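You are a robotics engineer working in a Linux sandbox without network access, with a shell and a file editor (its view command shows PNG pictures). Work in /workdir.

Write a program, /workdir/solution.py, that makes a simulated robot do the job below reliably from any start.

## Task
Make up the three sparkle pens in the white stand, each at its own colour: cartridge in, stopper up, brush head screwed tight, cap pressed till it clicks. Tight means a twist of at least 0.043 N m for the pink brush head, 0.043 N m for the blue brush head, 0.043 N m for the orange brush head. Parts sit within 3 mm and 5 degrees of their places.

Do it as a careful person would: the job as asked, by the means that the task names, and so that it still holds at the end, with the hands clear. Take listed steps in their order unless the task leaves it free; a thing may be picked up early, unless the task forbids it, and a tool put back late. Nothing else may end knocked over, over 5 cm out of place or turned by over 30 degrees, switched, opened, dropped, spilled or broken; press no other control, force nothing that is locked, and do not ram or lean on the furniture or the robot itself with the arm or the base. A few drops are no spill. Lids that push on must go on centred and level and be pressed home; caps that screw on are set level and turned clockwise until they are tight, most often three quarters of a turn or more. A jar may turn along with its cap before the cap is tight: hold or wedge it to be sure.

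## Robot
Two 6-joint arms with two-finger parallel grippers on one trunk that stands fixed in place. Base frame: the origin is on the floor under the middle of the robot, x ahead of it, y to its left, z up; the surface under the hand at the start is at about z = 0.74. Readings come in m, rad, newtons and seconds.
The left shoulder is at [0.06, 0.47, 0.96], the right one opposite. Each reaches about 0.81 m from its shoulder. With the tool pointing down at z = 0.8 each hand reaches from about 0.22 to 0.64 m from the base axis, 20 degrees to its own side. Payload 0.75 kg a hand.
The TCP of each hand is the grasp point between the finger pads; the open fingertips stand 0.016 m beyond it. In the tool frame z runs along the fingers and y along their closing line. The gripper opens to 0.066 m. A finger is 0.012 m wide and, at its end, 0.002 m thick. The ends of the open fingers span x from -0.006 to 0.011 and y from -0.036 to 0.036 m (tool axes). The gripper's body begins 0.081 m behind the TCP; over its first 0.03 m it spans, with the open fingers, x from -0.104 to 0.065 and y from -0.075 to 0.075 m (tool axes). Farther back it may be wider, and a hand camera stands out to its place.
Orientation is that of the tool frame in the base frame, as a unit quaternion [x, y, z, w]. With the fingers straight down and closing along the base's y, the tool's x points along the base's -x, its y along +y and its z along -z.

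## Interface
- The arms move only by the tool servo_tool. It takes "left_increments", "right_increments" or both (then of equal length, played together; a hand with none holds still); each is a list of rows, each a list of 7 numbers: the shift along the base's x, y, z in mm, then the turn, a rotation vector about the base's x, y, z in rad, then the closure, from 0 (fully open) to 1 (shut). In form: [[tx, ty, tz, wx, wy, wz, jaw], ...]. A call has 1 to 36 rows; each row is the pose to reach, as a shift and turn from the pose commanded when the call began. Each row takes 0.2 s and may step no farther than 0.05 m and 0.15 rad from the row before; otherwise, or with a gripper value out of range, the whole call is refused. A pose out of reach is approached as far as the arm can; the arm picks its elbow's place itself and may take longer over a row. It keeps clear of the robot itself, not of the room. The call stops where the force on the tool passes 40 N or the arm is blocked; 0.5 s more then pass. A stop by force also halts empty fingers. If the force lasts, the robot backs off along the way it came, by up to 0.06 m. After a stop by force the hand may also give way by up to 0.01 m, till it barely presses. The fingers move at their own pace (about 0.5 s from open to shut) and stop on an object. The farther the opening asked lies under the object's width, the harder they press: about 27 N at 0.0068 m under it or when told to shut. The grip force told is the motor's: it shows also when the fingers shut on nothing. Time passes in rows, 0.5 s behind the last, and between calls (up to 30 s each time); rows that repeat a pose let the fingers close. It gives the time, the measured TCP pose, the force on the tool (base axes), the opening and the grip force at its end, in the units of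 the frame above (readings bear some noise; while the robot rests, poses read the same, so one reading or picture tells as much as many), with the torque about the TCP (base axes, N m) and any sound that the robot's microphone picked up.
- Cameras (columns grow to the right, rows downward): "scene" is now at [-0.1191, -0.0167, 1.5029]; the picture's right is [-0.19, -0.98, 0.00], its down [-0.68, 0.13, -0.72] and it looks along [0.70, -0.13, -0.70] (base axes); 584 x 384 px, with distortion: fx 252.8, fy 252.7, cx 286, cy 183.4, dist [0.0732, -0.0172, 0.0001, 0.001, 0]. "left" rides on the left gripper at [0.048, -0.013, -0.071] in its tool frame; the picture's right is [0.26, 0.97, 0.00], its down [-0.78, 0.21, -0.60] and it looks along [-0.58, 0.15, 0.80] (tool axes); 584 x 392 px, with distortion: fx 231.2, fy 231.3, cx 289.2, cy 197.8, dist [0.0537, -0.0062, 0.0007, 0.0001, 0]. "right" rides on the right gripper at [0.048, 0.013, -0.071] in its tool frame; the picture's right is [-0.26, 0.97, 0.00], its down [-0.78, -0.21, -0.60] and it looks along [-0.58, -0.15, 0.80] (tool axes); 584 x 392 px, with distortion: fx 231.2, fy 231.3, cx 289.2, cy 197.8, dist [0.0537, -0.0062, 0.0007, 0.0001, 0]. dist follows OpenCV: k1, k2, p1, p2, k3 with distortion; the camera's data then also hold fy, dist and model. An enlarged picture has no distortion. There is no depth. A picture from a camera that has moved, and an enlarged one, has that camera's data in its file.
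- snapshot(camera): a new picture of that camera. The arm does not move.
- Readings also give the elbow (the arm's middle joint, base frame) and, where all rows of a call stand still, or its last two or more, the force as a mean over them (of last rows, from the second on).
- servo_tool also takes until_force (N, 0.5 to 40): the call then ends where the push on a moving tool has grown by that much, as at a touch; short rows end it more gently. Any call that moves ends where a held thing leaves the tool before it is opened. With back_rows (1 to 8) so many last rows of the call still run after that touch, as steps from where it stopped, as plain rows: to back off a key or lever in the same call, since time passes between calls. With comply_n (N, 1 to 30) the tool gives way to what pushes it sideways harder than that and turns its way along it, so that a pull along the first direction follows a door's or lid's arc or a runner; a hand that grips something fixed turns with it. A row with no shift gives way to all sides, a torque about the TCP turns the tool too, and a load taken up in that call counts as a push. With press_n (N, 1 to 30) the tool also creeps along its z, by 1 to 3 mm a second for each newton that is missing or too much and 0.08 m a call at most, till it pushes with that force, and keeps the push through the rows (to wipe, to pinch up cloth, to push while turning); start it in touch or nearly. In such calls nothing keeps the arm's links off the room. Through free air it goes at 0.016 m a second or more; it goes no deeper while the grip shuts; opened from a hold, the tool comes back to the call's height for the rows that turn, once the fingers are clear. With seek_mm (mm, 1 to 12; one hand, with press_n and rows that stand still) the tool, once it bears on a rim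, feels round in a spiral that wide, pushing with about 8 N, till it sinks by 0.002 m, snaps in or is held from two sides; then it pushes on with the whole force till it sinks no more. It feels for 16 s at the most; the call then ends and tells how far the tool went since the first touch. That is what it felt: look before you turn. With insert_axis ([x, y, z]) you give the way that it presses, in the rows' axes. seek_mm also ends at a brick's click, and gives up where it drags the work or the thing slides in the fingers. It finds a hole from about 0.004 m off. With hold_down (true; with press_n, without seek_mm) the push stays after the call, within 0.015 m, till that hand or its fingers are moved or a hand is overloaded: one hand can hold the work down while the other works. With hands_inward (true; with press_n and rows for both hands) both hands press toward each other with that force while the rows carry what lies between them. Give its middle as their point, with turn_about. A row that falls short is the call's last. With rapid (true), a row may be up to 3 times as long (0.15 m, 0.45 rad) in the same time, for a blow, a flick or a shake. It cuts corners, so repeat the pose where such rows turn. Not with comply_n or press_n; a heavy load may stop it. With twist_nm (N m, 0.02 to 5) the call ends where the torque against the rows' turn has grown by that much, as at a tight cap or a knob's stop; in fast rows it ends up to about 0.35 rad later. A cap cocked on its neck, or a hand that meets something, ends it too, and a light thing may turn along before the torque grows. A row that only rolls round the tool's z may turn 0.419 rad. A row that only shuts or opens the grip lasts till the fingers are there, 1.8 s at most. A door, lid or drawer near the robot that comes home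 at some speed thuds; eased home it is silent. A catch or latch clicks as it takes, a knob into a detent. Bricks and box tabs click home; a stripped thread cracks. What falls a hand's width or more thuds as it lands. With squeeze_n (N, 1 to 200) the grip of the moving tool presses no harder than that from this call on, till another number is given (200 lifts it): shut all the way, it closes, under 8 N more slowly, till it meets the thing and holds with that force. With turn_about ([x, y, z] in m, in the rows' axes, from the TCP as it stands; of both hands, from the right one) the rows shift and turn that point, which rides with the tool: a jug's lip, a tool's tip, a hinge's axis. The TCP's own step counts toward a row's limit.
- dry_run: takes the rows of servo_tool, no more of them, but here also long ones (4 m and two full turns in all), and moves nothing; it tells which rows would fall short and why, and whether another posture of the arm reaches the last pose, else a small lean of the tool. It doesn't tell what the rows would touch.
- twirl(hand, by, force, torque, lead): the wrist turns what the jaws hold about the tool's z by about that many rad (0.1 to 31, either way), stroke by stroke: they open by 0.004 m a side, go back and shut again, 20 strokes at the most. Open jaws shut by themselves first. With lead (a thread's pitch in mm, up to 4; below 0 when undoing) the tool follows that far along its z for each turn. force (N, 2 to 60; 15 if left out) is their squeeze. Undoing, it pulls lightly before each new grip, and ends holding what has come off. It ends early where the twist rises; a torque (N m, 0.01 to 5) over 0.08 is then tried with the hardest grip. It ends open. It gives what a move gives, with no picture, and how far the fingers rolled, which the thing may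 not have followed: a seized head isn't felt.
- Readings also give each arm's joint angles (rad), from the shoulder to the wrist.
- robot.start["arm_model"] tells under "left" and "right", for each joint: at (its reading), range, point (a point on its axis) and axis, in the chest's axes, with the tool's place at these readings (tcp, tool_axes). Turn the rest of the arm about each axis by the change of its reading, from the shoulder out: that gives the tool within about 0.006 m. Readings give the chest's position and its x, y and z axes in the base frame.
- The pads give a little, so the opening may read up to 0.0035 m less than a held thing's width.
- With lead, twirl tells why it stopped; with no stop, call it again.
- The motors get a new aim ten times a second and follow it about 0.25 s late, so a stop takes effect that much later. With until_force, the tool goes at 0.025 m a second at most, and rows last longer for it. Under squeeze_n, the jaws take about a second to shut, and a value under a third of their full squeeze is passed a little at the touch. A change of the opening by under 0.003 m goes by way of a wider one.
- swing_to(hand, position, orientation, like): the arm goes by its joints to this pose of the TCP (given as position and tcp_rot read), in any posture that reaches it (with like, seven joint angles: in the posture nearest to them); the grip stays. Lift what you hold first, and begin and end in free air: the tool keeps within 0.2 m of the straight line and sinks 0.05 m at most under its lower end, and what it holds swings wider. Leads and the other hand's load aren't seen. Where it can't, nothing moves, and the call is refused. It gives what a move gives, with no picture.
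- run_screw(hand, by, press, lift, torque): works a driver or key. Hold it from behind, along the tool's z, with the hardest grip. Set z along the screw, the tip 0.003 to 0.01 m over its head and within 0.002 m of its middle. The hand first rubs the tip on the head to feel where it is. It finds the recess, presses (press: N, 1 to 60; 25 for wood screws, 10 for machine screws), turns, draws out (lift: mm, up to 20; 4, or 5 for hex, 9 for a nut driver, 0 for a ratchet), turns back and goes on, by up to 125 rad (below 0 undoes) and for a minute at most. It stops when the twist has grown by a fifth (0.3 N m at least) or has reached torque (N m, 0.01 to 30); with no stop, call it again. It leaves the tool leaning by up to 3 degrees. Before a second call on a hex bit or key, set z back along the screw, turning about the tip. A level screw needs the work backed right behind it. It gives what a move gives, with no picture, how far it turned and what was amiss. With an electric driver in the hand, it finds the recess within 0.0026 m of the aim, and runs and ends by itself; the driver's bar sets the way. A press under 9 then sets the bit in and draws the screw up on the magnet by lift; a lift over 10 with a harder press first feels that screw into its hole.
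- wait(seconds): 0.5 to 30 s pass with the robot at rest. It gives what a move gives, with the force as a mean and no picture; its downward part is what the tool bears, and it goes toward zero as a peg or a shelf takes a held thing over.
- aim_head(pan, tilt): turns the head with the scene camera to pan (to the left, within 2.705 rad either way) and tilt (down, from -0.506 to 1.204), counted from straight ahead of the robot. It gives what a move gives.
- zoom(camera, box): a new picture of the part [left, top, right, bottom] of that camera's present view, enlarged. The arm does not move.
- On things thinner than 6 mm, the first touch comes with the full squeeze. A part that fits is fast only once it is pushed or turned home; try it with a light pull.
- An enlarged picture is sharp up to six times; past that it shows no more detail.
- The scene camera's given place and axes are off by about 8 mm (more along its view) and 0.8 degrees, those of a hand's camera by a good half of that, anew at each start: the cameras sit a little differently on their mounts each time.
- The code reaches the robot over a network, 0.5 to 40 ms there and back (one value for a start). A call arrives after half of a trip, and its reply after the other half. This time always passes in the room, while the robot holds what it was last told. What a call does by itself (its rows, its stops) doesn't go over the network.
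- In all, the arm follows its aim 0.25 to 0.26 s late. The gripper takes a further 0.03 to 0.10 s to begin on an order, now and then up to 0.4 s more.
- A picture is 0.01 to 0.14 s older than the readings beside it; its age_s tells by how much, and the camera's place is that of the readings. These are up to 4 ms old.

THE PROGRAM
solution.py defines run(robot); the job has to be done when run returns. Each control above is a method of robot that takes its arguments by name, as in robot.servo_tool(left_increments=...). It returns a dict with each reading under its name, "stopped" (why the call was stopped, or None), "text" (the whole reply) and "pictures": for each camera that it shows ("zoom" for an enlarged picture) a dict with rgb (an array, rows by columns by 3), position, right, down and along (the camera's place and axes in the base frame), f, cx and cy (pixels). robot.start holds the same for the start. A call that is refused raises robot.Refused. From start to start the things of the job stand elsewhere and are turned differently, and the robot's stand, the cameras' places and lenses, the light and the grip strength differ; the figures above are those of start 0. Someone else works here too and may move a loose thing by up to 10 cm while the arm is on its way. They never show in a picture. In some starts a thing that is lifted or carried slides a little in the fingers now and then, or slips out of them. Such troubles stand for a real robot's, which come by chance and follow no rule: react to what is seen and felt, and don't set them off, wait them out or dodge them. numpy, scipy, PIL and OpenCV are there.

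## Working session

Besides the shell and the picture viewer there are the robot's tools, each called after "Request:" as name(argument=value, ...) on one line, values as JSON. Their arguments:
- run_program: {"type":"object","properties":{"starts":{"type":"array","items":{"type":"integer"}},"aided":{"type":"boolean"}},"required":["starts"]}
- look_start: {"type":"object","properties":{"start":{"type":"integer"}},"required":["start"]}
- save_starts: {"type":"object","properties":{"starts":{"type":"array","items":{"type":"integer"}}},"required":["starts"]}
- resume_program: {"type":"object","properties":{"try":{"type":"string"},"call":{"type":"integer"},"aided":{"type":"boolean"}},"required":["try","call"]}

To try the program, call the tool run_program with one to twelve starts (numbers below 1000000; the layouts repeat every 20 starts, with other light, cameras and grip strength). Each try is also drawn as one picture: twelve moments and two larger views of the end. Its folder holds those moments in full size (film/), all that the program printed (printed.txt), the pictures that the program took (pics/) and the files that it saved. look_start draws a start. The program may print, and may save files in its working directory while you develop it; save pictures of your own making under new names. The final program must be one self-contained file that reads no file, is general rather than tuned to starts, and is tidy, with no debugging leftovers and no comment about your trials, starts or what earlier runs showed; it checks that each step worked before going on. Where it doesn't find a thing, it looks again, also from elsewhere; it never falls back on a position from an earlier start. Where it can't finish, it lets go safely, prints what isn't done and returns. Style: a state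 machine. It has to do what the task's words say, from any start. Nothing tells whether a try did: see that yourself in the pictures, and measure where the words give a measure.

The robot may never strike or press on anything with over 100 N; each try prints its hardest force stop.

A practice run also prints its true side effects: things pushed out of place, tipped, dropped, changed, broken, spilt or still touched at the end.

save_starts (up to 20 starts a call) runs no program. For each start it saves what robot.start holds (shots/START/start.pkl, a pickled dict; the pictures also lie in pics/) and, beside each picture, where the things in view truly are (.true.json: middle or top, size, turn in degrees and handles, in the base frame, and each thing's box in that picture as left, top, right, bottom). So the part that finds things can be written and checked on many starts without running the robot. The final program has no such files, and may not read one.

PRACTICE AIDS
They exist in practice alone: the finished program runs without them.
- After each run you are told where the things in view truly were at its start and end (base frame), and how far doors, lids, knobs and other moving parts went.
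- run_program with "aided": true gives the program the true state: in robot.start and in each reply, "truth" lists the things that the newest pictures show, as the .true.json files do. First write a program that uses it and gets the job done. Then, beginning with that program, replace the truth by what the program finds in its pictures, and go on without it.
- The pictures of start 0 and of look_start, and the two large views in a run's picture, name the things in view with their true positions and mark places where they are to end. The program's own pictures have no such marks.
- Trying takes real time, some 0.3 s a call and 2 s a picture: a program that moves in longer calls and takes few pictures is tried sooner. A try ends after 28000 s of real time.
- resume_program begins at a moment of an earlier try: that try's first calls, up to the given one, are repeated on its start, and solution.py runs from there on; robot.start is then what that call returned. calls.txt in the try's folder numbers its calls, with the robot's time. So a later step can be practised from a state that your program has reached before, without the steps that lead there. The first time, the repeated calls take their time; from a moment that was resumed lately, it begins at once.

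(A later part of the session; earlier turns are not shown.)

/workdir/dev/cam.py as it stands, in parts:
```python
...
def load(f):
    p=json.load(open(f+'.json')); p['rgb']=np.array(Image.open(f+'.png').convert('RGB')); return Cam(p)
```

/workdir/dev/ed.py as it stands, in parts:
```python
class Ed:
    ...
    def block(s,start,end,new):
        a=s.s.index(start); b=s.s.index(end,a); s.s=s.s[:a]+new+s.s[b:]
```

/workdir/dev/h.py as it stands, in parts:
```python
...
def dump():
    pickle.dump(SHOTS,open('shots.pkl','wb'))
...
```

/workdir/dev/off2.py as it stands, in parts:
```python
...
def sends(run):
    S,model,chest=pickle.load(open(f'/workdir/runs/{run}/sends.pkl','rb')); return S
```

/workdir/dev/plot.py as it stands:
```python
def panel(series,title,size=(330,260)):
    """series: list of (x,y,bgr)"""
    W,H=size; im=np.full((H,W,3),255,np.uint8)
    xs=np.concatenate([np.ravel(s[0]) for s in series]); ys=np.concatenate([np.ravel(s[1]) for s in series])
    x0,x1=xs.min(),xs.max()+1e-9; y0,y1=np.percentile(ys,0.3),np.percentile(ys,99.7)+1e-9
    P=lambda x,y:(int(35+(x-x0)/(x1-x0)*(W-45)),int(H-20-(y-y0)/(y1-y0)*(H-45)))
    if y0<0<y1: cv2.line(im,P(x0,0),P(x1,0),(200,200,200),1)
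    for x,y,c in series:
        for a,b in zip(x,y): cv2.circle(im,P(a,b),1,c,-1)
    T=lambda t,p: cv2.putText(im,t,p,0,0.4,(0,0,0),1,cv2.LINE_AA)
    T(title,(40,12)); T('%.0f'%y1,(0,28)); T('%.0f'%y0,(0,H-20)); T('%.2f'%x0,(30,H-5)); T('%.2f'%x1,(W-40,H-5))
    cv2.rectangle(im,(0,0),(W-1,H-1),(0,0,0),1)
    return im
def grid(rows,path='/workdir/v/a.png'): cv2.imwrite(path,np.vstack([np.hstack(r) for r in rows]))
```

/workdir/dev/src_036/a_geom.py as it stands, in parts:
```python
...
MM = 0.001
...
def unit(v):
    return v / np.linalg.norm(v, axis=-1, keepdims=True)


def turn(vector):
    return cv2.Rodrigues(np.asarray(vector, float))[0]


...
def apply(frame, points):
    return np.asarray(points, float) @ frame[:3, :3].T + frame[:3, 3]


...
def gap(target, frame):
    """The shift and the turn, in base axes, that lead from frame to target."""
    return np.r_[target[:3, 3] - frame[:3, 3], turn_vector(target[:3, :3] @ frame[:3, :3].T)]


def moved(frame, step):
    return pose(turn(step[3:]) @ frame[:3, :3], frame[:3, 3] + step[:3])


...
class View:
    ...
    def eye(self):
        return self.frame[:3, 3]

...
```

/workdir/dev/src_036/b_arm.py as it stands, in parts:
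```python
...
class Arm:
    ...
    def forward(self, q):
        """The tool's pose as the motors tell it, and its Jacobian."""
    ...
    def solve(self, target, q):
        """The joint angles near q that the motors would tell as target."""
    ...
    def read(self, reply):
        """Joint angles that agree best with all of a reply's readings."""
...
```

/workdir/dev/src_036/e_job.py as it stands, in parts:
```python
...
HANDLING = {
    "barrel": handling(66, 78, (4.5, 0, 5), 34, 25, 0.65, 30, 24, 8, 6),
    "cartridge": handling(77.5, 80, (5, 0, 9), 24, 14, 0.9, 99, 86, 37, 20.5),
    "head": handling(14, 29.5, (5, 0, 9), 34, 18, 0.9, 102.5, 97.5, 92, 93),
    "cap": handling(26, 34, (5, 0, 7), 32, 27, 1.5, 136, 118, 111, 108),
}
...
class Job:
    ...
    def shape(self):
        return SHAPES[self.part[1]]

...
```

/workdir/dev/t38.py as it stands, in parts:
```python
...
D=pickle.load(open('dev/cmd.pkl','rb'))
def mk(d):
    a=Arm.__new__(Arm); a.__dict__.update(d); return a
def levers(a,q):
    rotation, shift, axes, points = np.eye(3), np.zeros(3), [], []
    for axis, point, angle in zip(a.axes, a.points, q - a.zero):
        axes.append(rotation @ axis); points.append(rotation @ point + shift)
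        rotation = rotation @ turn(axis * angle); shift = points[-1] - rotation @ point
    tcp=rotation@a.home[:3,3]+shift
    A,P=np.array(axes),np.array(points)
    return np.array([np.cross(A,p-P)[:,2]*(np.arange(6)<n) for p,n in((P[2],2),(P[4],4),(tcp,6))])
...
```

View /workdir/v/a.png

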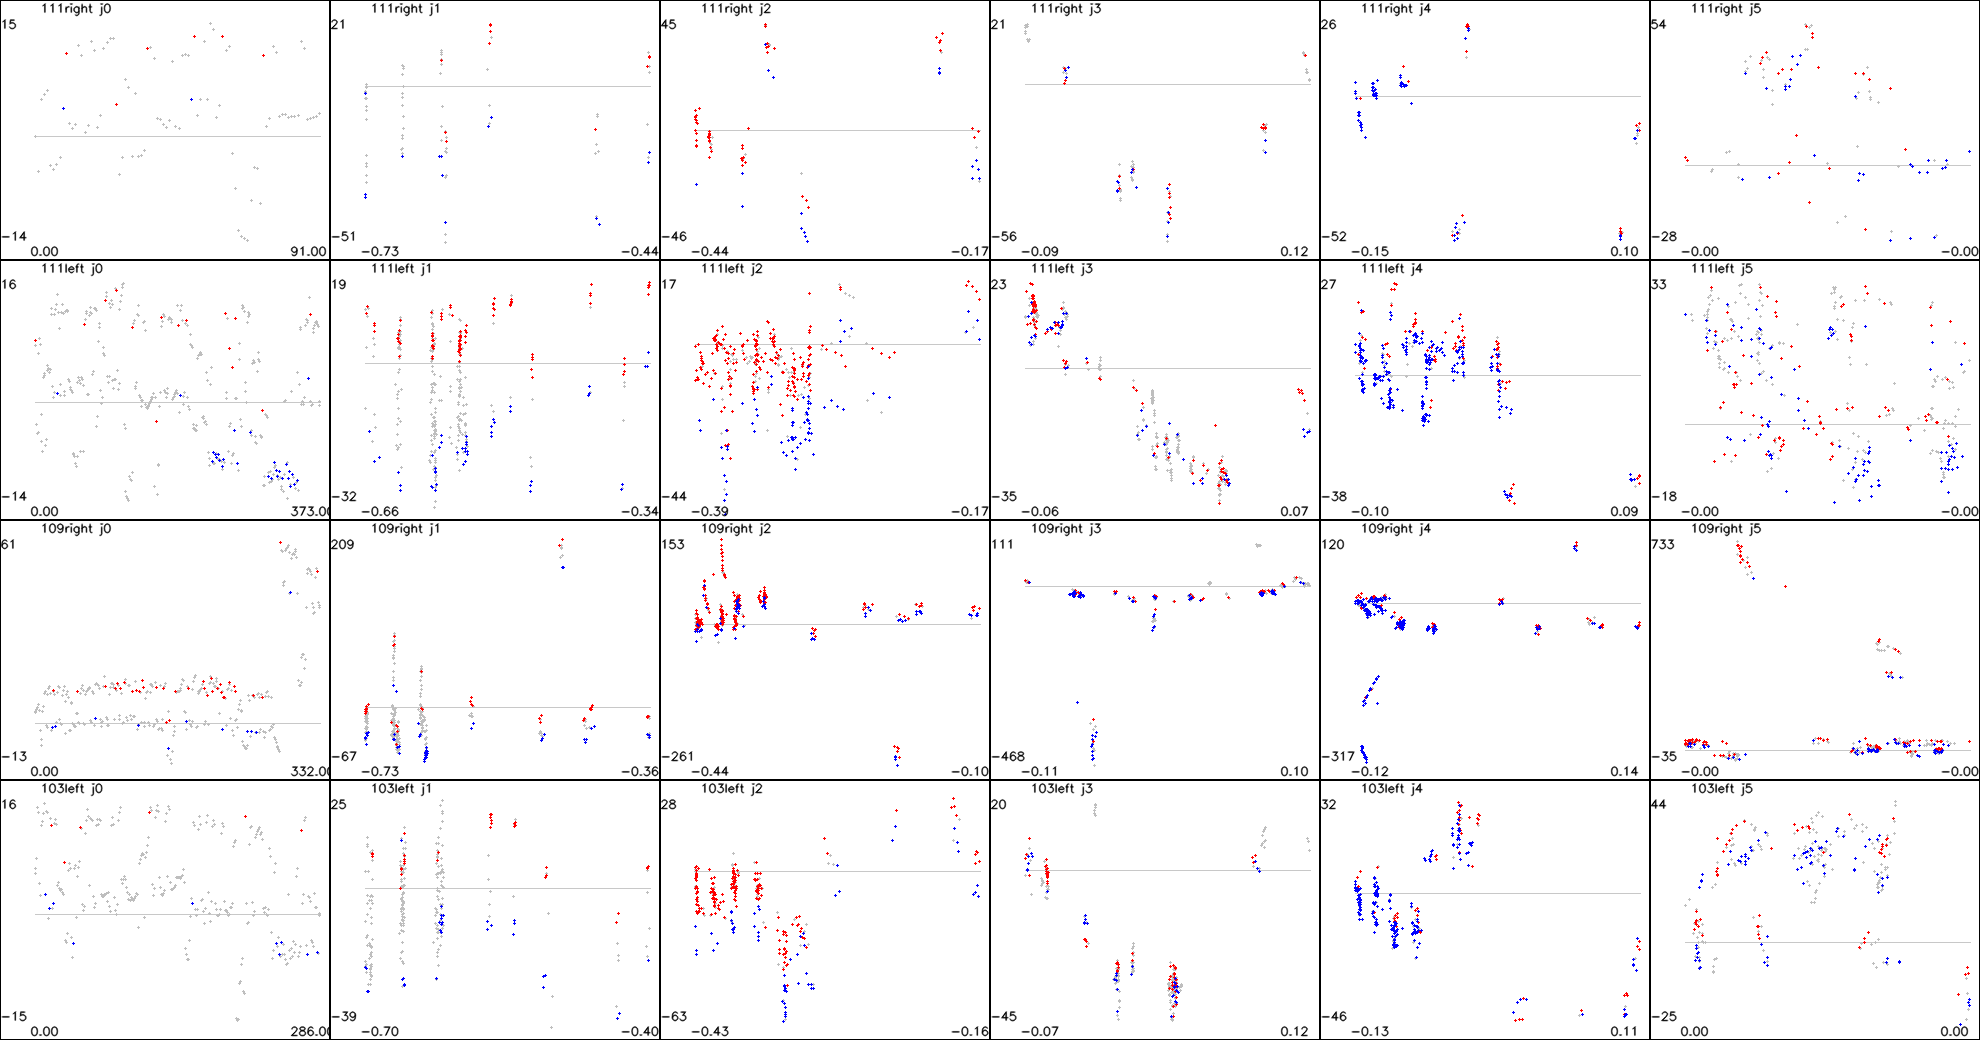

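```bash
cd /workdir && cat > dev/t39.py <<'EOF'
exec(open('dev/t38.py').read().split("if __name__")[0])
np.set_printoptions(suppress=True,precision=1,linewidth=250)
R=[]
for key in D:
    a=mk(D[key]['arm']); rows=[];y=[];meta=[]
    for c in D[key]['calls']:
        if c['who']!='nudge' or (c['state']in('insert','press') and c['carried'] and False): continue
        asked=c['path'][-1]-c['path'][0]; made=c['q2']-c['q']
        s=np.sign(made)*((np.abs(made)>3e-3)&(made*asked>0))
        L=levers(a,c['q2']); f,J=a.forward(c['q2']); Ji=np.linalg.inv(J)
        B=Ji@np.block([[np.eye(3),np.zeros((3,3))],[np.zeros((3,3)),f[:3,:3]]])
        for j in np.flatnonzero(s):
            e=np.eye(6)[j]
            rows.append(np.r_[-B[j], e*s[j], e[1:5]*L[2,j], e[1:3]*L[1,j], e[1]*L[0,j], e[1:3]*s[j]*(abs(L[2,j])-[0,.6,.35,0,0,0][j])]); y.append((c['path'][-1]-c['q2'])[j]); meta.append((j,s[j],c['call']))
    A,y,meta=np.array(rows),np.array(y),np.array(meta); w=np.ones(len(y))
    for _ in range(15):
        p=np.linalg.solve((A.T*w)@A+1e-4*np.eye(A.shape[1]),(A.T*w)@y); r=y-A@p; w=1/(1+(r/4e-3)**2)
    print(key[0][-3:],key[1][0],'bias',p[:6]*1e3,'fr',p[6:12]*1e3,'sag',p[12:19]*1e3,'mu',p[19:]*1e3,'mad',np.array([np.median(np.abs(r[meta[:,0]==j]))*1.48e3 for j in range(6)]))
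    if len(R)<5: R.append([panel([(meta[(meta[:,0]==j)&(meta[:,1]==s),2],r[(meta[:,0]==j)&(meta[:,1]==s)]*1e3,col) for s,col in((1,(0,0,255)),(-1,(255,0,0)))],f'{key[0][-3:]}{key[1]} j{j}') for j in range(6)])
grid(R)
EOF
python3 dev/t39.py
```

```text
100 l bias [  1.5  -2.4   6.4  14.8 -17.2   2.3] fr [ 4.7 15.5  7.3  2.1  2.3  5.5] sag [17.7  9.  73.7 19.4 19.2 46.7 -9.8] mu [19.7 10.8] mad [2.  2.6 5.6 3.5 4.8 5. ]
100 r bias [  0.2   0.3  11.8 -20.  -15.5  -0.4] fr [ 6.  14.7  9.6  1.3  2.7  4.4] sag [19.1 11.3 40.8 42.2 14.7  4.4 37.6] mu [1.5 9.8] mad [1.1 3.5 5.8 2.8 3.8 3.2]
101 l bias [  1.5  -0.    6.    6.9 -19.6   0.2] fr [ 5.3 14.9  8.6  1.7  3.   5.5] sag [19.5 10.6 38.9 19.9  5.4 31.9 31. ] mu [15.8  2.4] mad [1.7 2.1 3.6 2.6 3.5 3.2]
101 r bias [  0.6   1.1  13.9 -22.7 -14.8  -1. ] fr [ 4.1 15.4  8.1  3.1  1.8  6.5] sag [  7.2   8.1  46.2  30.2  71.6  15.2 -52.8] mu [7.2 6.5] mad [1.3 2.5 5.9 2.8 3.9 2.3]
102 l bias [  0.4   0.1   9.1  17.4 -13.5  -1.1] fr [ 6.6 15.5  7.   2.4  3.2  4.8] sag [15.9 25.9 50.1 -0.5 22.7  4.5 14.6] mu [19.5  1.3] mad [2.  1.7 3.2 2.5 3.2 3.4]
102 r bias [  1.2   1.4   9.6 -14.1 -19.2  -0.2] fr [ 5.2 15.3  9.2  2.2  2.3  4. ] sag [ 8.4 -0.1 69.2 48.5  6.6 39.6 65.7] mu [11.4  9.7] mad [1.1 2.8 6.4 3.6 5.8 4. ]
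103 l bias [  0.6  -0.9   7.5  20.3 -14.    2. ] fr [ 6.1 16.5  9.3  1.6  1.9  4.9] sag [ 28.9  -8.5  68.4  54.3  29.6  74.6 -61. ] mu [13.3 10.7] mad [1.5 2.5 4.9 3.3 4.2 3.1]
103 r bias [  1.4   0.    7.1 -13.5 -14.7   0.6] fr [ 4.8 15.6  8.4  2.3  2.3  5. ] sag [ 20.7  26.7  16.6 -10.5 -43.9  27.9 120.1] mu [17.   2.9] mad [1.6 2.6 4.4 2.4 3.5 3.7]
104 l bias [  0.2   0.5  11.4  19.3 -15.4  -0.9] fr [ 5.6 15.9  7.4  2.3  0.4  4.3] sag [  0.2  13.   38.   36.2  64.7   3.3 -19.3] mu [11.7 10.8] mad [1.6 2.2 4.1 3.7 4.2 4.3]
104 r bias [  0.2   1.    5.4 -11.5 -15.    1.7] fr [ 6.4 13.8  8.4  1.   2.4  4.3] sag [ 39.6 -51.3  32.3  96.8 -29.8  98.4  60. ] mu [-5.8  8.6] mad [1.4 3.  7.  2.7 4.8 2.7]
105 l bias [ -0.3   1.2  10.2  22.1 -10.6  -1.5] fr [ 5.8 15.3  7.5  2.6  2.7  4.9] sag [ 12.8   4.3  49.2  24.  -19.5  33.5 104.9] mu [ 9.6 27. ] mad [1.2 2.2 3.8 3.  3.8 3.5]
105 r bias [  0.8  -0.    6.8 -14.4 -13.9  -0.6] fr [ 4.3 14.   8.5  1.7  2.1  4. ] sag [10.5 14.5 14.2 11.9 25.8 26.8  9.6] mu [11.6  6. ] mad [1.7 1.9 3.4 3.3 4.  3.6]
106 l bias [  1.2  -1.2   8.   14.3 -17.1   1.1] fr [ 6.  15.6  8.2  2.9  2.5  4.7] sag [ 15.8   6.8  63.6  34.5  34.7  26.9 -15.1] mu [16.8  7.9] mad [1.1 1.8 3.2 2.7 2.9 2.9]
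106 r bias [  63.5   13.4  419.2  -47.6 -118.7 -685. ] fr [  -82.8   403.9  -182.5    -5.8 -1901.8    -1.5] sag [-905.3  743.7   35.1 -571.2  545.   758.4  801.9] mu [-1076.4 -1488.5] mad [   6.9  239.5  119.2 6271.1 1455.8 1825.1]
107 l bias [-195.9 -113.6 -106.9  671.    86.2 -498.6] fr [-224.6   27.9  -79.6 -757.     0.5   55.6] sag [ -746.7  1143.6  -194.   -795.    856.4 -2131.6  -463.5] mu [  76.6 -579.4] mad [ 107.    27.3   24.3 1788.5  180.9  789.3]
107 r bias [  1.4   0.5   7.7 -12.9 -14.6   0.5] fr [ 6.7 15.1  9.6  1.9  3.3  4.1] sag [  3.6  46.6 -18.  -19.1  38.6 -21.8  15.2] mu [17.4  7.6] mad [1.5 2.5 4.2 3.4 3.4 3.1]
108 l bias [  1.6  -2.1   9.   18.7 -17.8   1.2] fr [ 6.3 15.   7.7  1.5  2.4  4.4] sag [ 9.1 29.1 32.4  7.2  3.5 10.6 60.1] mu [13.3  7.8] mad [1.4 2.1 3.1 2.9 3.1 3.9]
108 r bias [  1.5   1.6   7.2 -14.5 -15.5  -0. ] fr [ 4.  14.7  8.6  2.5  2.   5. ] sag [ 8.3 18.4 42.4 23.1 34.7 26.2 -9.4] mu [12.1 10.5] mad [1.4 1.8 4.4 2.6 4.7 3.5]
109 l bias [  1.1  -0.    8.5  16.7 -15.5  -1.7] fr [ 3.4 15.4  8.8  1.6  2.6  5.4] sag [22.2  9.2 46.6 39.  -4.  27.2 48. ] mu [15.2  9.4] mad [4.  4.8 4.9 5.3 6.2 6.2]
109 r bias [  1.8   2.8   8.9 -15.8 -18.3  -1.6] fr [ 6.2 13.7  6.7  2.3  2.   5.3] sag [  8.4  13.2  61.3  26.   40.4  38.7 -15.3] mu [8.4 3.1] mad [1.4 3.8 8.  3.7 5.1 5.1]
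110 l bias [  1.5  -1.1  11.1  18.8 -18.4   0.9] fr [ 6.1 15.3  8.2  1.9  2.7  4.3] sag [13.4 10.5 36.  25.  31.3 15.6  6.1] mu [21.3  1.7] mad [1.3 2.6 4.9 3.6 3.3 3.1]
110 r bias [   13.6   -24.7  -112.3   -50.3    39.7 -1507.2] fr [    4.1   354.2   -30.2 -3172.1 -2073.4 -1597. ] sag [-1594.7 -1243.7  -474.9  -182.7   661.9  1038.2   193.7] mu [1778.1 -246.9] mad [   2.9  236.2   38.3  199.6 2626.4 4053.7]
111 l bias [  1.2  -1.1   8.6  13.6 -19.4   0.6] fr [ 5.2 15.6  7.5  1.4  2.4  4.3] sag [ 13.1  33.1  23.9  14.   39.4  -5.7 -15.1] mu [21.4  3.8] mad [1.1 2.2 3.6 3.3 3.  3.3]
111 r bias [  0.2   1.9   9.9 -22.1 -16.2  -1.3] fr [ 4.8 15.9  7.7  2.2  1.2  4.2] sag [12.8  6.3 45.8 31.   4.2 34.6 51.4] mu [-0.3  3. ] mad [2.7 1.8 3.7 2.4 4.1 2.7]
```

View /workdir/v/a.png

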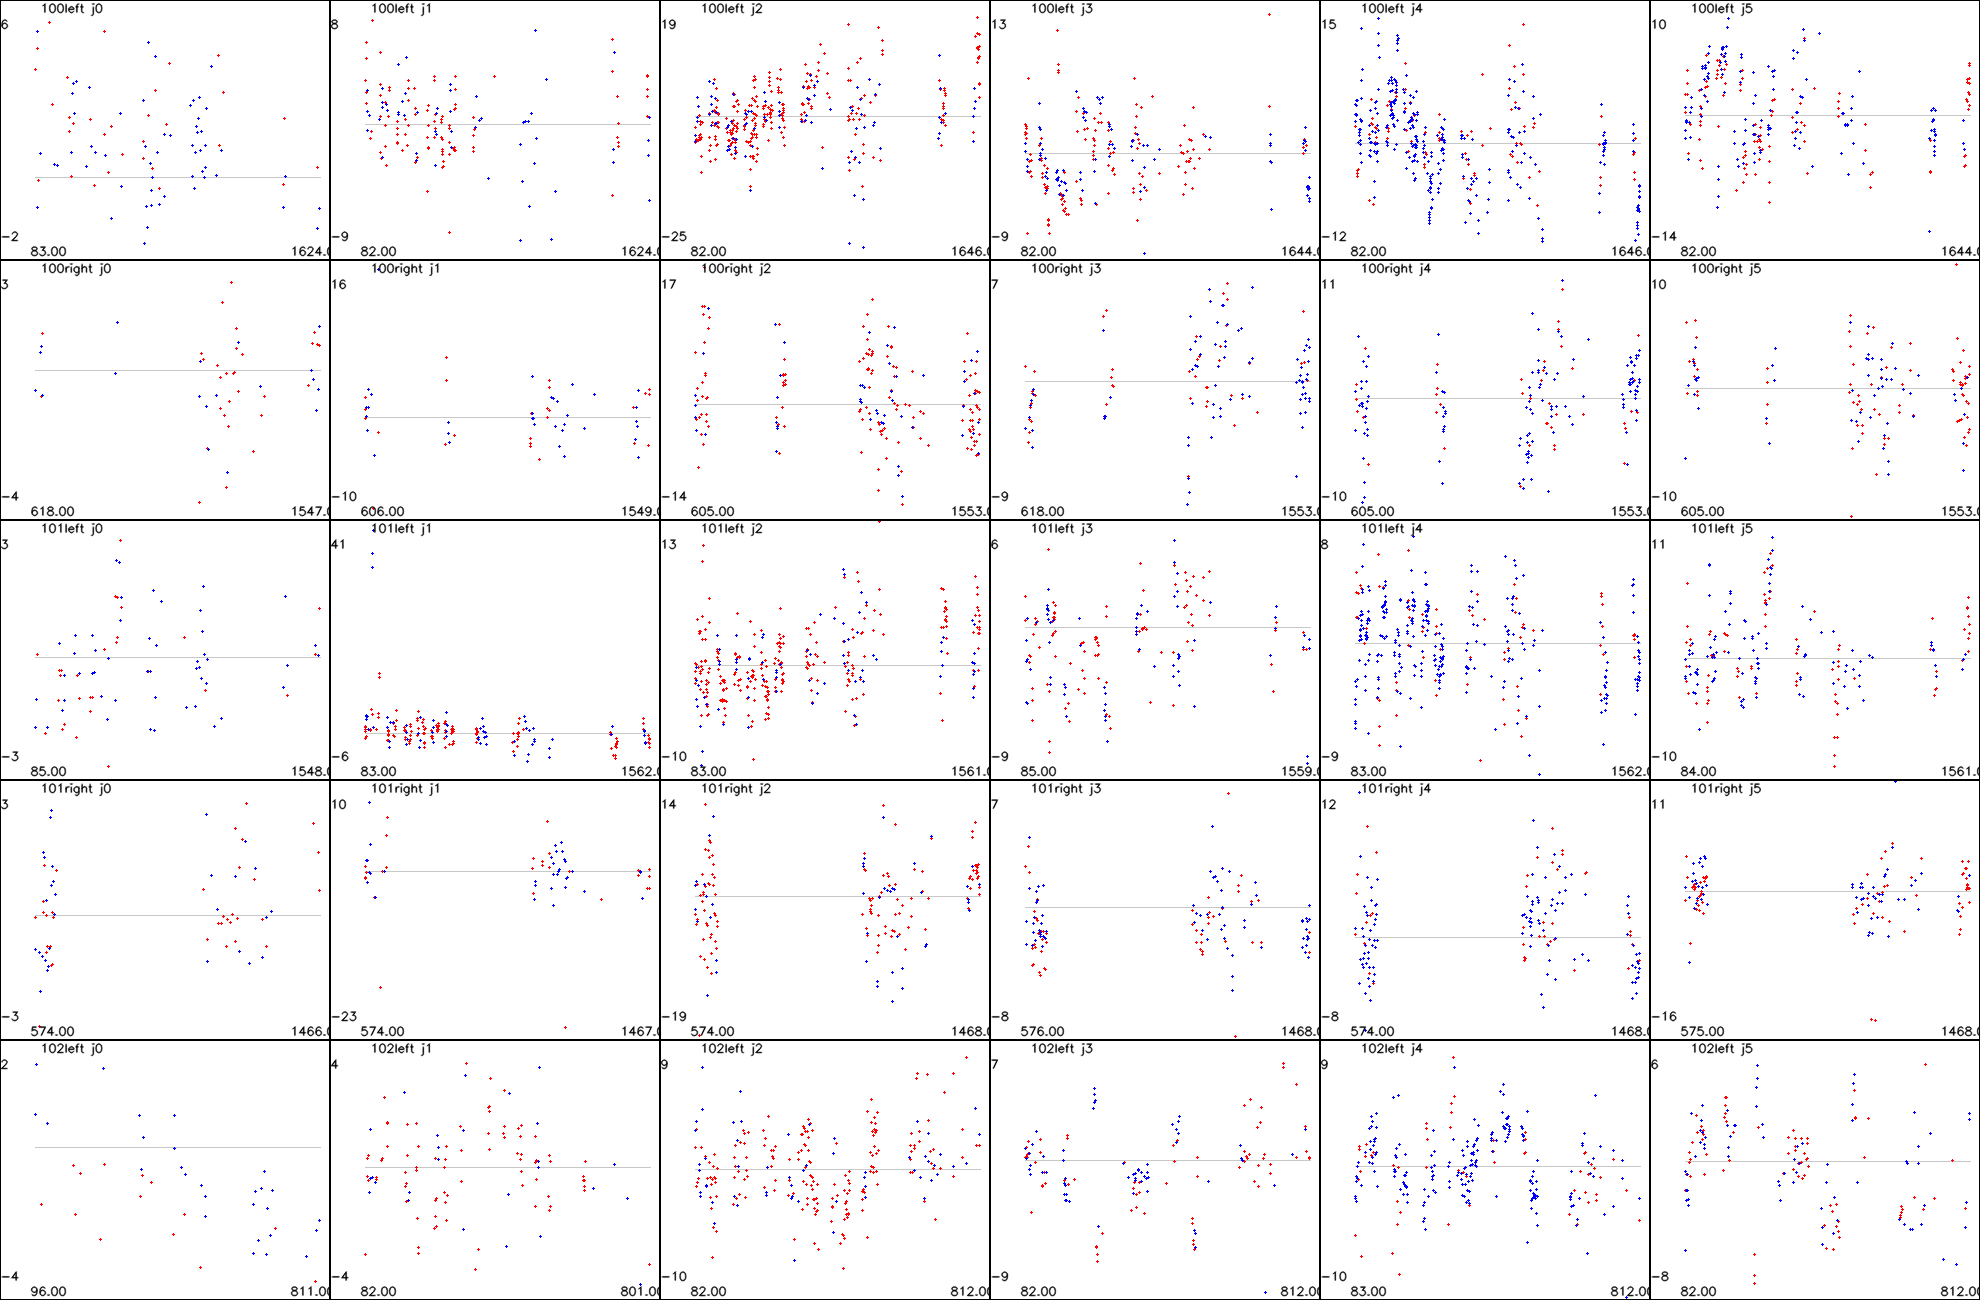

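```bash
cd /workdir && cat > dev/t40.py <<'EOF'
exec(open('dev/t38.py').read().split("if __name__")[0])
np.set_printoptions(suppress=True,precision=1,linewidth=250)
G={}
for key in D:
    a=mk(D[key]['arm']); prev=None
    for c in D[key]['calls']:
        if c['who'] in('set_jaws','glance','twist') and prev:
            m=gap(a.forward(c['q2'])[0],a.forward(c['q'])[0])
            kind=(c['who'],c['state'] if c['who']=='set_jaws' else '', 'shut' if c['jaw']==1 else 'open',prev['who'])
            G.setdefault(kind,[]).append(np.r_[m[2]/MM,np.linalg.norm(m[:2])/MM,c['clock']-prev['clock'],(c['q2']-c['q'])*1e3])
        prev=c
for k,v in sorted(G.items()):
    v=np.array(v)
    if len(v)>20: print(k,len(v),'mean',v.mean(0),'sd',v.std(0))
EOF
python3 dev/t40.py
```

```text
('glance', '', 'open', 'glance') 163 mean [-0.2  1.2 24.   1.1  2.4 -2.4  0.3 -0.9 -0.1] sd [ 0.9  0.5 11.8  1.   1.6  3.4  1.   1.3  1.5]
('glance', '', 'open', 'set_jaws') 54 mean [ 0.1  0.3  3.7  0.2  0.4 -0.7  0.1 -0.1 -0.1] sd [0.3 0.2 1.6 0.3 0.4 1.1 0.6 0.5 0.5]
('glance', '', 'open', 'travel') 663 mean [ 0.1  0.3  1.8  0.1 -0.1 -0.3  0.   0.1 -0. ] sd [0.5 0.3 2.  0.4 1.  1.3 1.  0.8 1. ]
('glance', '', 'shut', 'nudge') 163 mean [ 0.1  0.3  0.7  0.1 -0.4  0.5 -0.2 -0.4  0.1] sd [0.4 0.2 0.  0.5 0.7 1.6 1.2 1.3 0.9]
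('set_jaws', 'align', 'open', 'travel') 38 mean [ 0.   0.7  1.3  0.2  0.9 -0.8  1.5 -1.3 -2.3] sd [0.5 0.4 0.2 0.6 1.3 1.8 2.9 2.6 3.6]
('set_jaws', 'approach', 'open', 'glance') 36 mean [-0.6  0.8  2.4  0.3  1.1  0.5 -0.5 -0.7  2.4] sd [1.2 0.5 0.4 1.1 2.5 4.3 4.1 4.3 5.4]
('set_jaws', 'approach', 'open', 'travel') 110 mean [-0.3  1.   9.5 -1.8 -1.7  2.6 -0.   0.6  0.3] sd [0.7 0.5 5.5 1.7 1.3 2.4 2.1 1.8 2.8]
('set_jaws', 'examine', 'open', 'travel') 45 mean [-0.4  0.9  8.2 -1.1 -0.9  2.1 -0.2  0.4  0.1] sd [0.6 0.5 4.  1.6 1.3 2.2 2.3 1.6 1.7]
('set_jaws', 'insert', 'open', 'nudge') 105 mean [-1.8  1.   1.2  0.1  1.6  2.7  0.3 -1.5 -0.4] sd [2.3 1.  0.2 1.3 2.3 4.1 4.2 4.2 4.3]
('set_jaws', 'pick', 'shut', 'nudge') 144 mean [-0.7  0.9  1.5 -0.1  1.3  0.5  0.  -1.7 -0.1] sd [0.7 0.6 0.3 1.5 1.4 3.6 4.6 4.1 5.1]
('set_jaws', 'press', 'open', 'press') 35 mean [-2.1  1.8  1.4  0.3  1.4  1.9  1.   4.2 -0.1] sd [2.2 1.5 0.4 1.2 2.8 3.8 5.6 5.8 3.8]
('set_jaws', 'screw', 'open', 'glance') 36 mean [ 0.6  1.1  9.5  0.1 -2.   1.4  0.6  0.5 -1. ] sd [1.  0.6 1.4 1.  2.  2.7 3.2 4.3 2.8]
('set_jaws', 'screw', 'open', 'set_jaws') 35 mean [ 0.3  0.7  1.2  0.1 -0.3  0.1 -1.2 -1.3  0.8] sd [0.5 0.6 0.3 0.3 1.  1.9 4.9 3.6 4.2]
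('set_jaws', 'screw', 'open', 'travel') 328 mean [-0.1  0.9  1.3  0.1  1.1 -1.7 -0.5  3.   0. ] sd [1.3 0.6 0.3 0.6 2.9 6.6 4.4 6.4 3.5]
('set_jaws', 'screw', 'open', 'twist') 424 mean [ 0.1  0.7  1.2 -0.  -0.3  0.4 -0.4 -0.5  0.3] sd [1.2 0.6 0.2 0.8 1.8 3.1 3.8 4.3 5.1]
('set_jaws', 'screw', 'shut', 'nudge') 601 mean [ 0.8  1.1  1.9  0.  -1.1 -0.6 -0.1  0.2 -0.5] sd [1.9 0.6 0.2 1.6 2.5 7.6 4.  5.8 4.9]
('set_jaws', 'screw', 'shut', 'set_jaws') 148 mean [ 0.1  0.7  1.9  0.  -0.8  1.2  0.1 -0.5 -0.2] sd [0.8 0.5 0.2 0.9 1.3 3.3 3.4 4.6 3.5]
('twist', '', 'shut', 'travel') 424 mean [ 0.   0.1  0.7  0.  -0.2  0.2 -0.1 -0.2  0.1] sd [0.1 0.1 0.1 0.4 0.6 1.2 1.2 1.4 1.1]
('twist', '', 'shut', 'twist') 1272 mean [ 0.   0.1  0.7  0.  -0.1  0.1 -0.  -0.   0. ] sd [0.1 0.1 0.  0.2 0.3 0.5 0.5 0.5 0.4]
```

```bash
cd /workdir && cat > dev/t41.py <<'EOF'
# global fit of sag and friction, with a bias per run and arm
exec(open('dev/t38.py').read().split("if __name__")[0])
np.set_printoptions(suppress=True,precision=1,linewidth=250)
bad={('036_start106','right'),('036_start107','left'),('036_start110','right'),('036_start109','right'),('036_start109','left')}
keys=[k for k in D if k not in bad]
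def feats(a,q):
    rotation, shift, axes, points = np.eye(3), np.zeros(3), [], []
    for axis, point, angle in zip(a.axes, a.points, q - a.zero):
        axes.append(rotation @ axis); points.append(rotation @ point + shift)
        rotation = rotation @ turn(axis * angle); shift = points[-1] - rotation @ point
    f=np.r_[np.c_[rotation, shift], [[0, 0, 0, 1]]] @ a.home
    A,P=np.array(axes),np.array(points)
    L=np.array([np.cross(A,p-P)[:,2]*(np.arange(6)<n) for p,n in((P[2],2),(P[4],4),(f[:3,3],6))])
    X=np.cross(A,f[:3,0])[:,2]
    E=np.eye(6)
    sag=np.c_[E[:,1:5]*L[2][:,None],E[:,1:3]*L[1][:,None],E[:,1]*L[0],E[:,3:6]*X[:,None]]
    fr=np.c_[E,E[:,1:3]*(np.abs(L[2])-[0,.6,.35,0,0,0])[:,None]]
    J=np.r_[np.cross(A, f[:3, 3] - P).T, A.T]
    B=np.linalg.inv(J)@np.block([[np.eye(3),np.zeros((3,3))],[np.zeros((3,3)),f[:3,:3]]])
    return sag,fr,B
if __name__=='__main__':
  rows=[];y=[];meta=[]
  for n,key in enumerate(keys):
    a=mk(D[key]['arm'])
    for c in D[key]['calls']:
        P=c['path']; made=c['q2']-c['q']
        if c['who']=='nudge' and not(c['state'] in('press',)):
            asked=P[-1]-P[0]; s=np.sign(made)*((np.abs(made)>4e-3)&(made*asked>0))
        elif c['who']=='travel' and len(P)>6 and not(c['state']=='screw' and c['jaw']==1):
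            d=np.diff(P[-6:-1],axis=0); s=np.sign(d[-1])*((np.abs(np.sign(d).sum(0))==4)&(np.abs(d.sum(0))>0.06))
        else: continue
        sag,fr,B=feats(a,c['q2'])
        for j in np.flatnonzero(s):
            b=np.zeros(6*len(keys)); b[6*n:6*n+6]=-B[j]
            rows.append(np.r_[sag[j],fr[j]*s[j],b]); y.append((P[-1]-c['q2'])[j]); meta.append((j,s[j],c['who']=='travel'))
  A,y,meta=np.array(rows),np.array(y),np.array(meta); w=np.ones(len(y))
  for _ in range(15):
    p=np.linalg.solve((A.T*w)@A+1e-4*np.eye(A.shape[1]),(A.T*w)@y); r=y-A@p; w=1/(1+(r/5e-3)**2)
  print('sag',p[:10]*1e3,'fr',p[10:18]*1e3); print(p[18:].reshape(-1,6)*1e3)
  for t in (0,1): print('mad',np.array([np.median(np.abs(r[(meta[:,0]==j)&(meta[:,2]==t)]))*1.48e3 for j in range(6)]),'signed',np.array([np.median((r*meta[:,1])[(meta[:,0]==j)&(meta[:,2]==t)])*1e3 for j in range(6)]))
  pickle.dump((p[:10],p[10:18],dict(zip(keys,p[18:].reshape(-1,6)))),open('dev/armfit.pkl','wb'))
EOF
python3 dev/t41.py
```

```text
sag [19.6  9.8 37.6 27.6  7.4 27.3 32.  -0.6  0.  -3.9] fr [ 4.9 15.3  8.4  2.2  2.5  4.7 18.4  6.7]
[[  0.8  -1.8   7.1  14.  -16.9   2.7]
 [  0.8   0.8  10.8 -19.  -15.6  -0.8]
 [  1.2  -0.1   6.3   7.  -19.9   0.5]
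 [  0.9   1.5  12.5 -22.5 -14.5  -1.7]
 [  1.1   0.4   8.7  17.  -14.3  -2.4]
 [  1.2   1.2   9.1 -13.8 -17.8  -0.3]
 [ -0.8  -0.6   9.   20.8 -12.2   3.3]
 [  0.6  -0.3   8.1 -14.1 -16.7   1.5]
 [  0.6  -0.3  10.3  19.4 -16.2  -0.5]
 [ -0.2   1.    5.8 -11.5 -13.1   0.8]
 [ -0.6   1.   10.4  22.7 -10.9  -1.3]
 [  0.5   0.    6.9 -14.3 -14.8  -0.8]
 [  1.4  -1.2   7.8  14.3 -16.6   0.8]
 [  1.9   0.7   7.3 -12.6 -16.6   1.6]
 [  1.4  -1.9   9.4  18.3 -18.9   1.7]
 [  1.2   1.2   7.6 -14.7 -15.7   0.1]
 [  1.7  -1.5  10.7  19.  -19.    1.2]
 [  1.6  -1.1   8.2  13.2 -20.    0.6]
 [  0.5   1.4  10.1 -21.6 -16.2  -0.8]]
mad [1.8 2.4 4.6 3.4 3.9 3.6] signed [ 0.3  0.   0.   0.   0.1 -0. ]
mad [3.2 3.2 5.5 2.8 4.3 3.7] signed [-0.9 -0.1  1.1 -0.1 -0.1  0.3]
```

```bash
cd /workdir && cat > dev/t42.py <<'EOF'
exec(open('dev/t41.py').read().split("if __name__=='__main__':\n  rows")[0])
SAG,FR,BIAS=pickle.load(open('dev/armfit.pkl','rb'))
pt=HANDLING['head'].point
def play(a,q,path,bias):
    out=[]
    for c in path:
        sag,fr,B=feats(a,c); centre=c+B@bias-sag@SAG; band=fr@FR
        q=np.clip(q,centre-band,centre+band); out.append(q)
    return out
if __name__=='__main__':
  res={0:[],1:[]}
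  for key in keys:
    a=mk(D[key]['arm']); P=lambda q:apply(a.forward(q)[0],pt)/MM
    for c in D[key]['calls']:
        if c['state']=='screw' and c['who']=='travel' and len(c['path'])>12 and abs(P(c['q2'])-P(c['q'])).max()<25:
            qs=play(a,c['q'],c['path'][1:],BIAS[key]); z=np.array([P(q)[2] for q in qs])-P(c['q'])[2]
            res[int(c['jaw']==1)].append((P(c['q2'])[2]-P(c['q'])[2],z[-1],z.max(),z.min()))
  for k,v in res.items():
    v=np.array(v); print('shut' if k else 'open',len(v),'measured rise mean/sd',v[:,0].mean().round(1),v[:,0].std().round(1),'model',v[:,1].mean().round(1),'resid mean/sd',(v[:,0]-v[:,1]).mean().round(1),(v[:,0]-v[:,1]).std().round(1),'model peak',np.percentile(v[:,2],[50,90,100]),'dip',np.percentile(v[:,3],[50,10,0]))
EOF
python3 dev/t42.py
```

```text
open 335 measured rise mean/sd -3.8 7.6 model -3.9 resid mean/sd 0.1 0.8 model peak [-1.   6.  66.1] dip [ -7.7 -19.2 -27.4]
shut 263 measured rise mean/sd 2.9 4.8 model 2.0 resid mean/sd 0.9 2.4 model peak [ 2.5 10.8 17.8] dip [ -3.2  -8.6 -16.6]
```

```bash
cd /workdir && cat > dev/t43.py <<'EOF'
exec(open('dev/t41.py').read().split("if __name__=='__main__':\n  rows")[0])
for key in sorted(bad):
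    a=mk(D[key]['arm']); n=0; worst=0
    for c in D[key]['calls']:
        g=gap(a.forward(c['path'][-1])[0],a.forward(c['q2'])[0]); dq=c['path'][-1]-c['q2']
        worst=max(worst,np.linalg.norm(g[:3]))
        if np.abs(dq).max()>0.15 and n<4: n+=1; print(key,c['call'],c['state'],c['who'],g*1e3,dq*1e3,np.round(c['q2'],2).tolist(),'min q2 path %.2f q4 %.2f'%(c['path'][:,2].min(),c['path'][:,4].min()))
    print(key,'worst',worst,'last',g*1e3)
EOF
python3 dev/t43.py; grep -h "!!" runs/036*/log.txt | sed 's/[0-9.]\+/N/g' | sort | uniq -c | sort -rn | head
```

```text
('036_start106', 'right') 753 align travel [ -0.7   3.8  20.7  21.3 -33.   -9.4] [   10.9   526.  -1123.5   -27.5   560.6    27.7] [0.95, 0.9, 0.76, 0.03, 1.0, -0.04] min q2 path -0.37 q4 0.87
('036_start106', 'right') 756 align nudge [  2.8   0.6  19.7  21.7 -35.4  -9.8] [    3.2   624.9 -1320.8   -38.8   655.1    60.1] [0.93, 0.83, 0.85, 0.09, 0.93, -0.06] min q2 path -0.47 q4 1.56
('036_start106', 'right') 757 align nudge [ -2.7   3.3  16.3  18.8 -29.8  -8.9] [   13.1   644.9 -1351.2   -41.7   670.8    68.1] [0.94, 0.83, 0.86, 0.09, 0.91, -0.06] min q2 path -0.49 q4 1.58
('036_start106', 'right') 758 align nudge [ -2.5   4.   19.1  21.  -31.   -8.4] [   13.3   658.2 -1387.1   -42.2   691.     69.2] [0.94, 0.83, 0.89, 0.09, 0.9, -0.06] min q2 path -0.50 q4 1.58
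('036_start106', 'right') worst 0.06479826460806543 last [ -1.9  -0.8  -4.7 -18.2   5.5  -8.6]
('036_start107', 'left') 291 align travel [  -4.1  -33.7  -34.4 -294.7   -2.   308.9] [  42.9  380.6 -605.8  -32.3   37.6  383.2] [0.98, 0.98, 0.23, -0.15, 1.52, -0.19] min q2 path -0.37 q4 1.33
('036_start107', 'left') 293 align nudge [  -5.   -32.7  -28.1 -311.8   19.8  295.7] [   63.3   839.6 -1506.6   -67.1   489.    318.4] [0.99, 0.74, 0.89, -0.21, 0.87, 0.31] min q2 path -0.62 q4 1.36
('036_start107', 'left') 294 align nudge [  -5.6  -33.7  -22.  -314.9   21.9  286.3] [   64.6   871.8 -1585.7   -59.1   528.7   299.3] [1.01, 0.73, 0.94, -0.22, 0.81, 0.33] min q2 path -0.64 q4 1.34
('036_start107', 'left') 295 align nudge [  -3.4  -35.4  -24.3 -314.6   22.4  289.1] [   63.1   858.4 -1549.1   -63.1   506.8   305.9] [1.01, 0.73, 0.93, -0.22, 0.82, 0.33] min q2 path -0.64 q4 1.33
('036_start107', 'left') worst 0.0593377550111007 last [  -2.9  -29.8  -47.    52.4 -171.7  382.4]
('036_start109', 'left') 429 align travel [  -1.1  -10.9  -28.9    9.6  -80.4 -102. ] [  18.2  269.4 -441.6  -15.4  125.4  -90.5] [0.7, 1.0, 0.23, 0.09, 1.47, 0.1] min q2 path -0.21 q4 1.47
('036_start109', 'left') 431 align nudge [  -0.3  -11.1  -10.7   -2.  -105.3  -96.8] [   17.5   704.  -1364.3   -30.3   585.6   -49.4] [0.71, 0.78, 0.83, 0.1, 1.0, -0.07] min q2 path -0.53 q4 1.59
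('036_start109', 'left') 432 align nudge [   2.    -9.3  -11.    -3.8 -109.   -81.2] [   14.5   733.3 -1419.9   -36.9   606.4   -35.2] [0.71, 0.75, 0.86, 0.1, 0.98, -0.07] min q2 path -0.56 q4 1.58
('036_start109', 'left') 433 align nudge [  -0.2  -12.3  -11.    -5.4 -107.4  -83.8] [   20.    737.9 -1428.3   -34.3   610.1   -41.7] [0.72, 0.75, 0.86, 0.09, 0.97, -0.04] min q2 path -0.57 q4 1.58
('036_start109', 'left') worst 0.039226138602347756 last [  -2.2   -7.9  -35.7   19.8  -43.4 -114.2]
('036_start109', 'right') 1491 align travel [ -12.9   34.3  -26.4  261.2  -55.8 -141.8] [  50.3 -154.   451.1 -107.6 -427.   436.8] [0.86, 1.03, 0.28, -0.33, 1.3, 0.05] min q2 path 0.07 q4 0.87
('036_start109', 'right') 1493 align nudge [ -11.7   35.2  -12.   278.7  -76.9 -132.7] [  62.4   20.4   97.2 -313.9 -203.3  583.9] [0.9, 0.84, 0.84, -0.51, 0.81, 0.61] min q2 path 0.73 q4 0.61
('036_start109', 'right') 1494 align nudge [ -11.9   34.5  -11.6  279.8  -53.8 -120. ] [  59.5   28.5   85.3 -368.9 -201.8  628.9] [0.9, 0.8, 0.91, -0.49, 0.7, 0.59] min q2 path 0.93 q4 0.50
('036_start109', 'right') 1495 align nudge [ -10.7   35.9  -14.7  276.   -52.  -121.4] [  59.3   39.    74.8 -357.5 -207.1  614.8] [0.9, 0.8, 0.91, -0.47, 0.7, 0.55] min q2 path 0.98 q4 0.50
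('036_start109', 'right') worst 0.05227332750835964 last [ -12.    30.9  -38.7   -4.6 -176.3 -224. ]
('036_start110', 'right') 665 align travel [  -8.2   32.5  -12.1   83.   -16.9 -121.2] [  55.   194.5 -327.4  -40.9   34.8  196.1] [0.7, 1.1, 0.27, 0.18, 1.33, -0.49] min q2 path -0.19 q4 1.17
('036_start110', 'right') 668 align nudge [  -9.7   35.7    4.2  107.3  -20.1 -120.8] [   62.2   535.7 -1055.6   -94.    389.4   295.9] [0.72, 0.95, 0.71, 0.24, 0.94, -0.41] min q2 path -0.34 q4 1.33
('036_start110', 'right') 669 align nudge [  -8.2   35.6    6.9  110.4  -27.7 -114.9] [  61.   493.  -974.4  -93.6  344.8  278.5] [0.74, 0.95, 0.67, 0.23, 0.96, -0.37] min q2 path -0.34 q4 1.30
('036_start110', 'right') 670 align glance [  -8.1   35.5    6.4  109.8  -27.2 -115.1] [  60.7  493.6 -974.1  -93.7  344.7  278.4] [0.74, 0.95, 0.67, 0.23, 0.96, -0.37] min q2 path -0.30 q4 1.30
('036_start110', 'right') worst 0.0527589254628724 last [-13.6  34.5 -19.6 -35.2 -69.9 -96.5]
     29    !! right ['heard: snap']
      6    !! left ['heard: snap']
```

```bash
cd /workdir && cat > dev/t44.py <<'EOF'
exec(open('dev/t41.py').read().split("if __name__=='__main__':\n  rows")[0])
for run,call in(('036_start107',291),('036_start110',665),('036_start109',429)):
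    S=sends(run); 
    for d in S:
        if call-1<=d['call']<=call+2:
            print(d['call'],d['who'],len(d['steps']),d['reply'] if d['call']==call else d['reply']['clock'])
            if d['call']==call:
                a=mk(D[run,d['side']]['arm']); f=a.forward(d['q'])[0]; q=d['q']; o=[]
                for s in d['steps']: q=a.solve(moved(f,s),q); o.append(round(q[2],2))
                print('  from measured',o); print('  from command ',[c for c in D[run,d['side']]['calls'] if c['call']==call][0]['path'][:,2].round(2).tolist())
sh,el,wr=a.points[[1,2,4]]; print(a.zero[2],np.arccos(unit(el-sh)@unit(wr-el)),a.limits.round(2).tolist(),np.linalg.norm(el-sh),np.linalg.norm(wr-el),np.linalg.norm(a.home[:3,3]-wr))
EOF
python3 dev/t44.py; sed -n 289,293p runs/036_start107/calls.txt; grep -n -i "short" runs/036_start107/printed.txt | head
```

```text
290 ['travel', 'go'] 34 376.2
291 ['travel', 'go'] 27 {'clock': 379.3, 'left_position': [0.4436, -0.046, 1.0019], 'left_tcp_rot': [0.53, 0.82, -0.009, 0.217], 'left_force': [-1.5, 3.0, 0.2], 'left_torque': [-0.08, -0.03, -0.08], 'left_grip_width': 0.0062, 'left_finger_force': 16.2, 'left_joint angles': [0.977, 0.979, 0.0, 0.234, -0.15, 1.518, -0.194], 'left_elbow': [0.2193, 0.2361, 1.0775], 'left hand out of reach, approached as far as the arm can': 'row 13 (row 13: the arm is stretched; short by 0.01 m and 0.052 rad)', "left joints allow a turn about the tool's z of": [2.793, -3.142]}
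  from measured [np.float64(0.58), np.float64(0.56), np.float64(0.54), np.float64(0.51), np.float64(0.49), np.float64(0.46), np.float64(0.44), np.float64(0.41), np.float64(0.38), np.float64(0.35), np.float64(0.31), np.float64(0.27), np.float64(0.17), np.float64(0.21), np.float64(0.12), np.float64(0.03), np.float64(0.04), np.float64(0.06), np.float64(0.07), np.float64(0.04), np.float64(-0.09), np.float64(-0.19), np.float64(-0.27), np.float64(-0.34), np.float64(-0.42), np.float64(-0.42), np.float64(-0.42)]
  from command  [0.68, 0.66, 0.64, 0.61, 0.58, 0.56, 0.53, 0.5, 0.47, 0.43, 0.39, 0.34, 0.26, 0.51, 0.06, 0.47, 0.13, 0.26, 0.14, 0.24, 0.2, 0.02, -0.11, -0.21, -0.3, -0.37, -0.37, -0.37]
292 ['travel', 'go'] 22 384.5
293 ['nudge', 'settle'] 17 388.5
664 ['travel', 'go'] 34 764.6
665 ['travel', 'go'] 10 {'clock': 765.8, 'right_position': [0.5542, -0.012, 0.9268], 'right_tcp_rot': [-0.541, 0.807, 0.113, 0.209], 'right_force': [-3.4, -4.0, 0.5], 'right_torque': [0.0, -0.09, 0.04], 'right_grip_width': 0.0175, 'right_finger_force': 16.2, 'right_joint angles': [0.696, 1.1, 0.0, 0.265, 0.182, 1.333, -0.487], 'right_elbow': [0.285, -0.283, 1.0461], 'right hand out of reach, approached as far as the arm can': 'row 3 (row 3: the arm is stretched; short by 0.013 m and 0.052 rad)', "right joints allow a turn about the tool's z of": [3.491, -2.443]}
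  from measured [np.float64(0.3), np.float64(0.21), np.float64(0.27), np.float64(-0.19), np.float64(-0.01), np.float64(0.11), np.float64(-0.02), np.float64(-0.11), np.float64(-0.11), np.float64(-0.11)]
  from command  [0.32, 0.23, 0.58, 0.12, 0.27, 0.14, -0.19, 0.06, -0.06, -0.06, -0.06]
666 ['travel', 'go'] 21 770.8
667 ['set_jaws', 'g'] 2 772.4
428 ['travel', 'go'] 34 501.6
429 ['travel', 'go'] 17 {'clock': 504.3, 'left_position': [0.5489, 0.0377, 0.9963], 'left_tcp_rot': [0.292, 0.929, -0.129, 0.187], 'left_force': [-2.3, 0.8, 0.9], 'left_torque': [-0.02, -0.01, 0.07], 'left_grip_width': 0.0068, 'left_finger_force': 22.1, 'left_joint angles': [0.695, 0.995, 0.0, 0.227, 0.094, 1.471, 0.096], 'left_elbow': [0.2786, 0.2849, 1.0741], 'left hand out of reach, approached as far as the arm can': 'row 11 (row 11: the arm is stretched; short by 0.009 m and 0.07 rad)', "left joints allow a turn about the tool's z of": [3.142, -2.967]}
  from measured [np.float64(0.57), np.float64(0.55), np.float64(0.53), np.float64(0.5), np.float64(0.47), np.float64(0.45), np.float64(0.42), np.float64(0.38), np.float64(0.35), np.float64(0.3), np.float64(0.23), np.float64(0.4), np.float64(0.45), np.float64(0.55), np.float64(0.64), np.float64(0.64), np.float64(0.64)]
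  from command  [0.56, 0.53, 0.51, 0.48, 0.45, 0.42, 0.38, 0.34, 0.28, 0.13, 0.18, 0.18, 0.05, 0.01, -0.12, -0.21, -0.21, -0.21]
430 ['travel', 'go'] 21 509.3
431 ['nudge', 'settle'] 9 511.6
1.29608 1.1001028936129384 [[-3.05, 3.05], [-1.82, 1.22], [0.03, 3.11], [-3.05, 3.05], [-1.83, 2.2], [-3.05, 3.05]] 0.30582651945179634 0.2999885831160913 0.19974831663871412
289 368.5 s servo_tool
290 376.2 s servo_tool
291 379.3 s servo_tool
292 384.5 s servo_tool
293 388.5 s servo_tool
```

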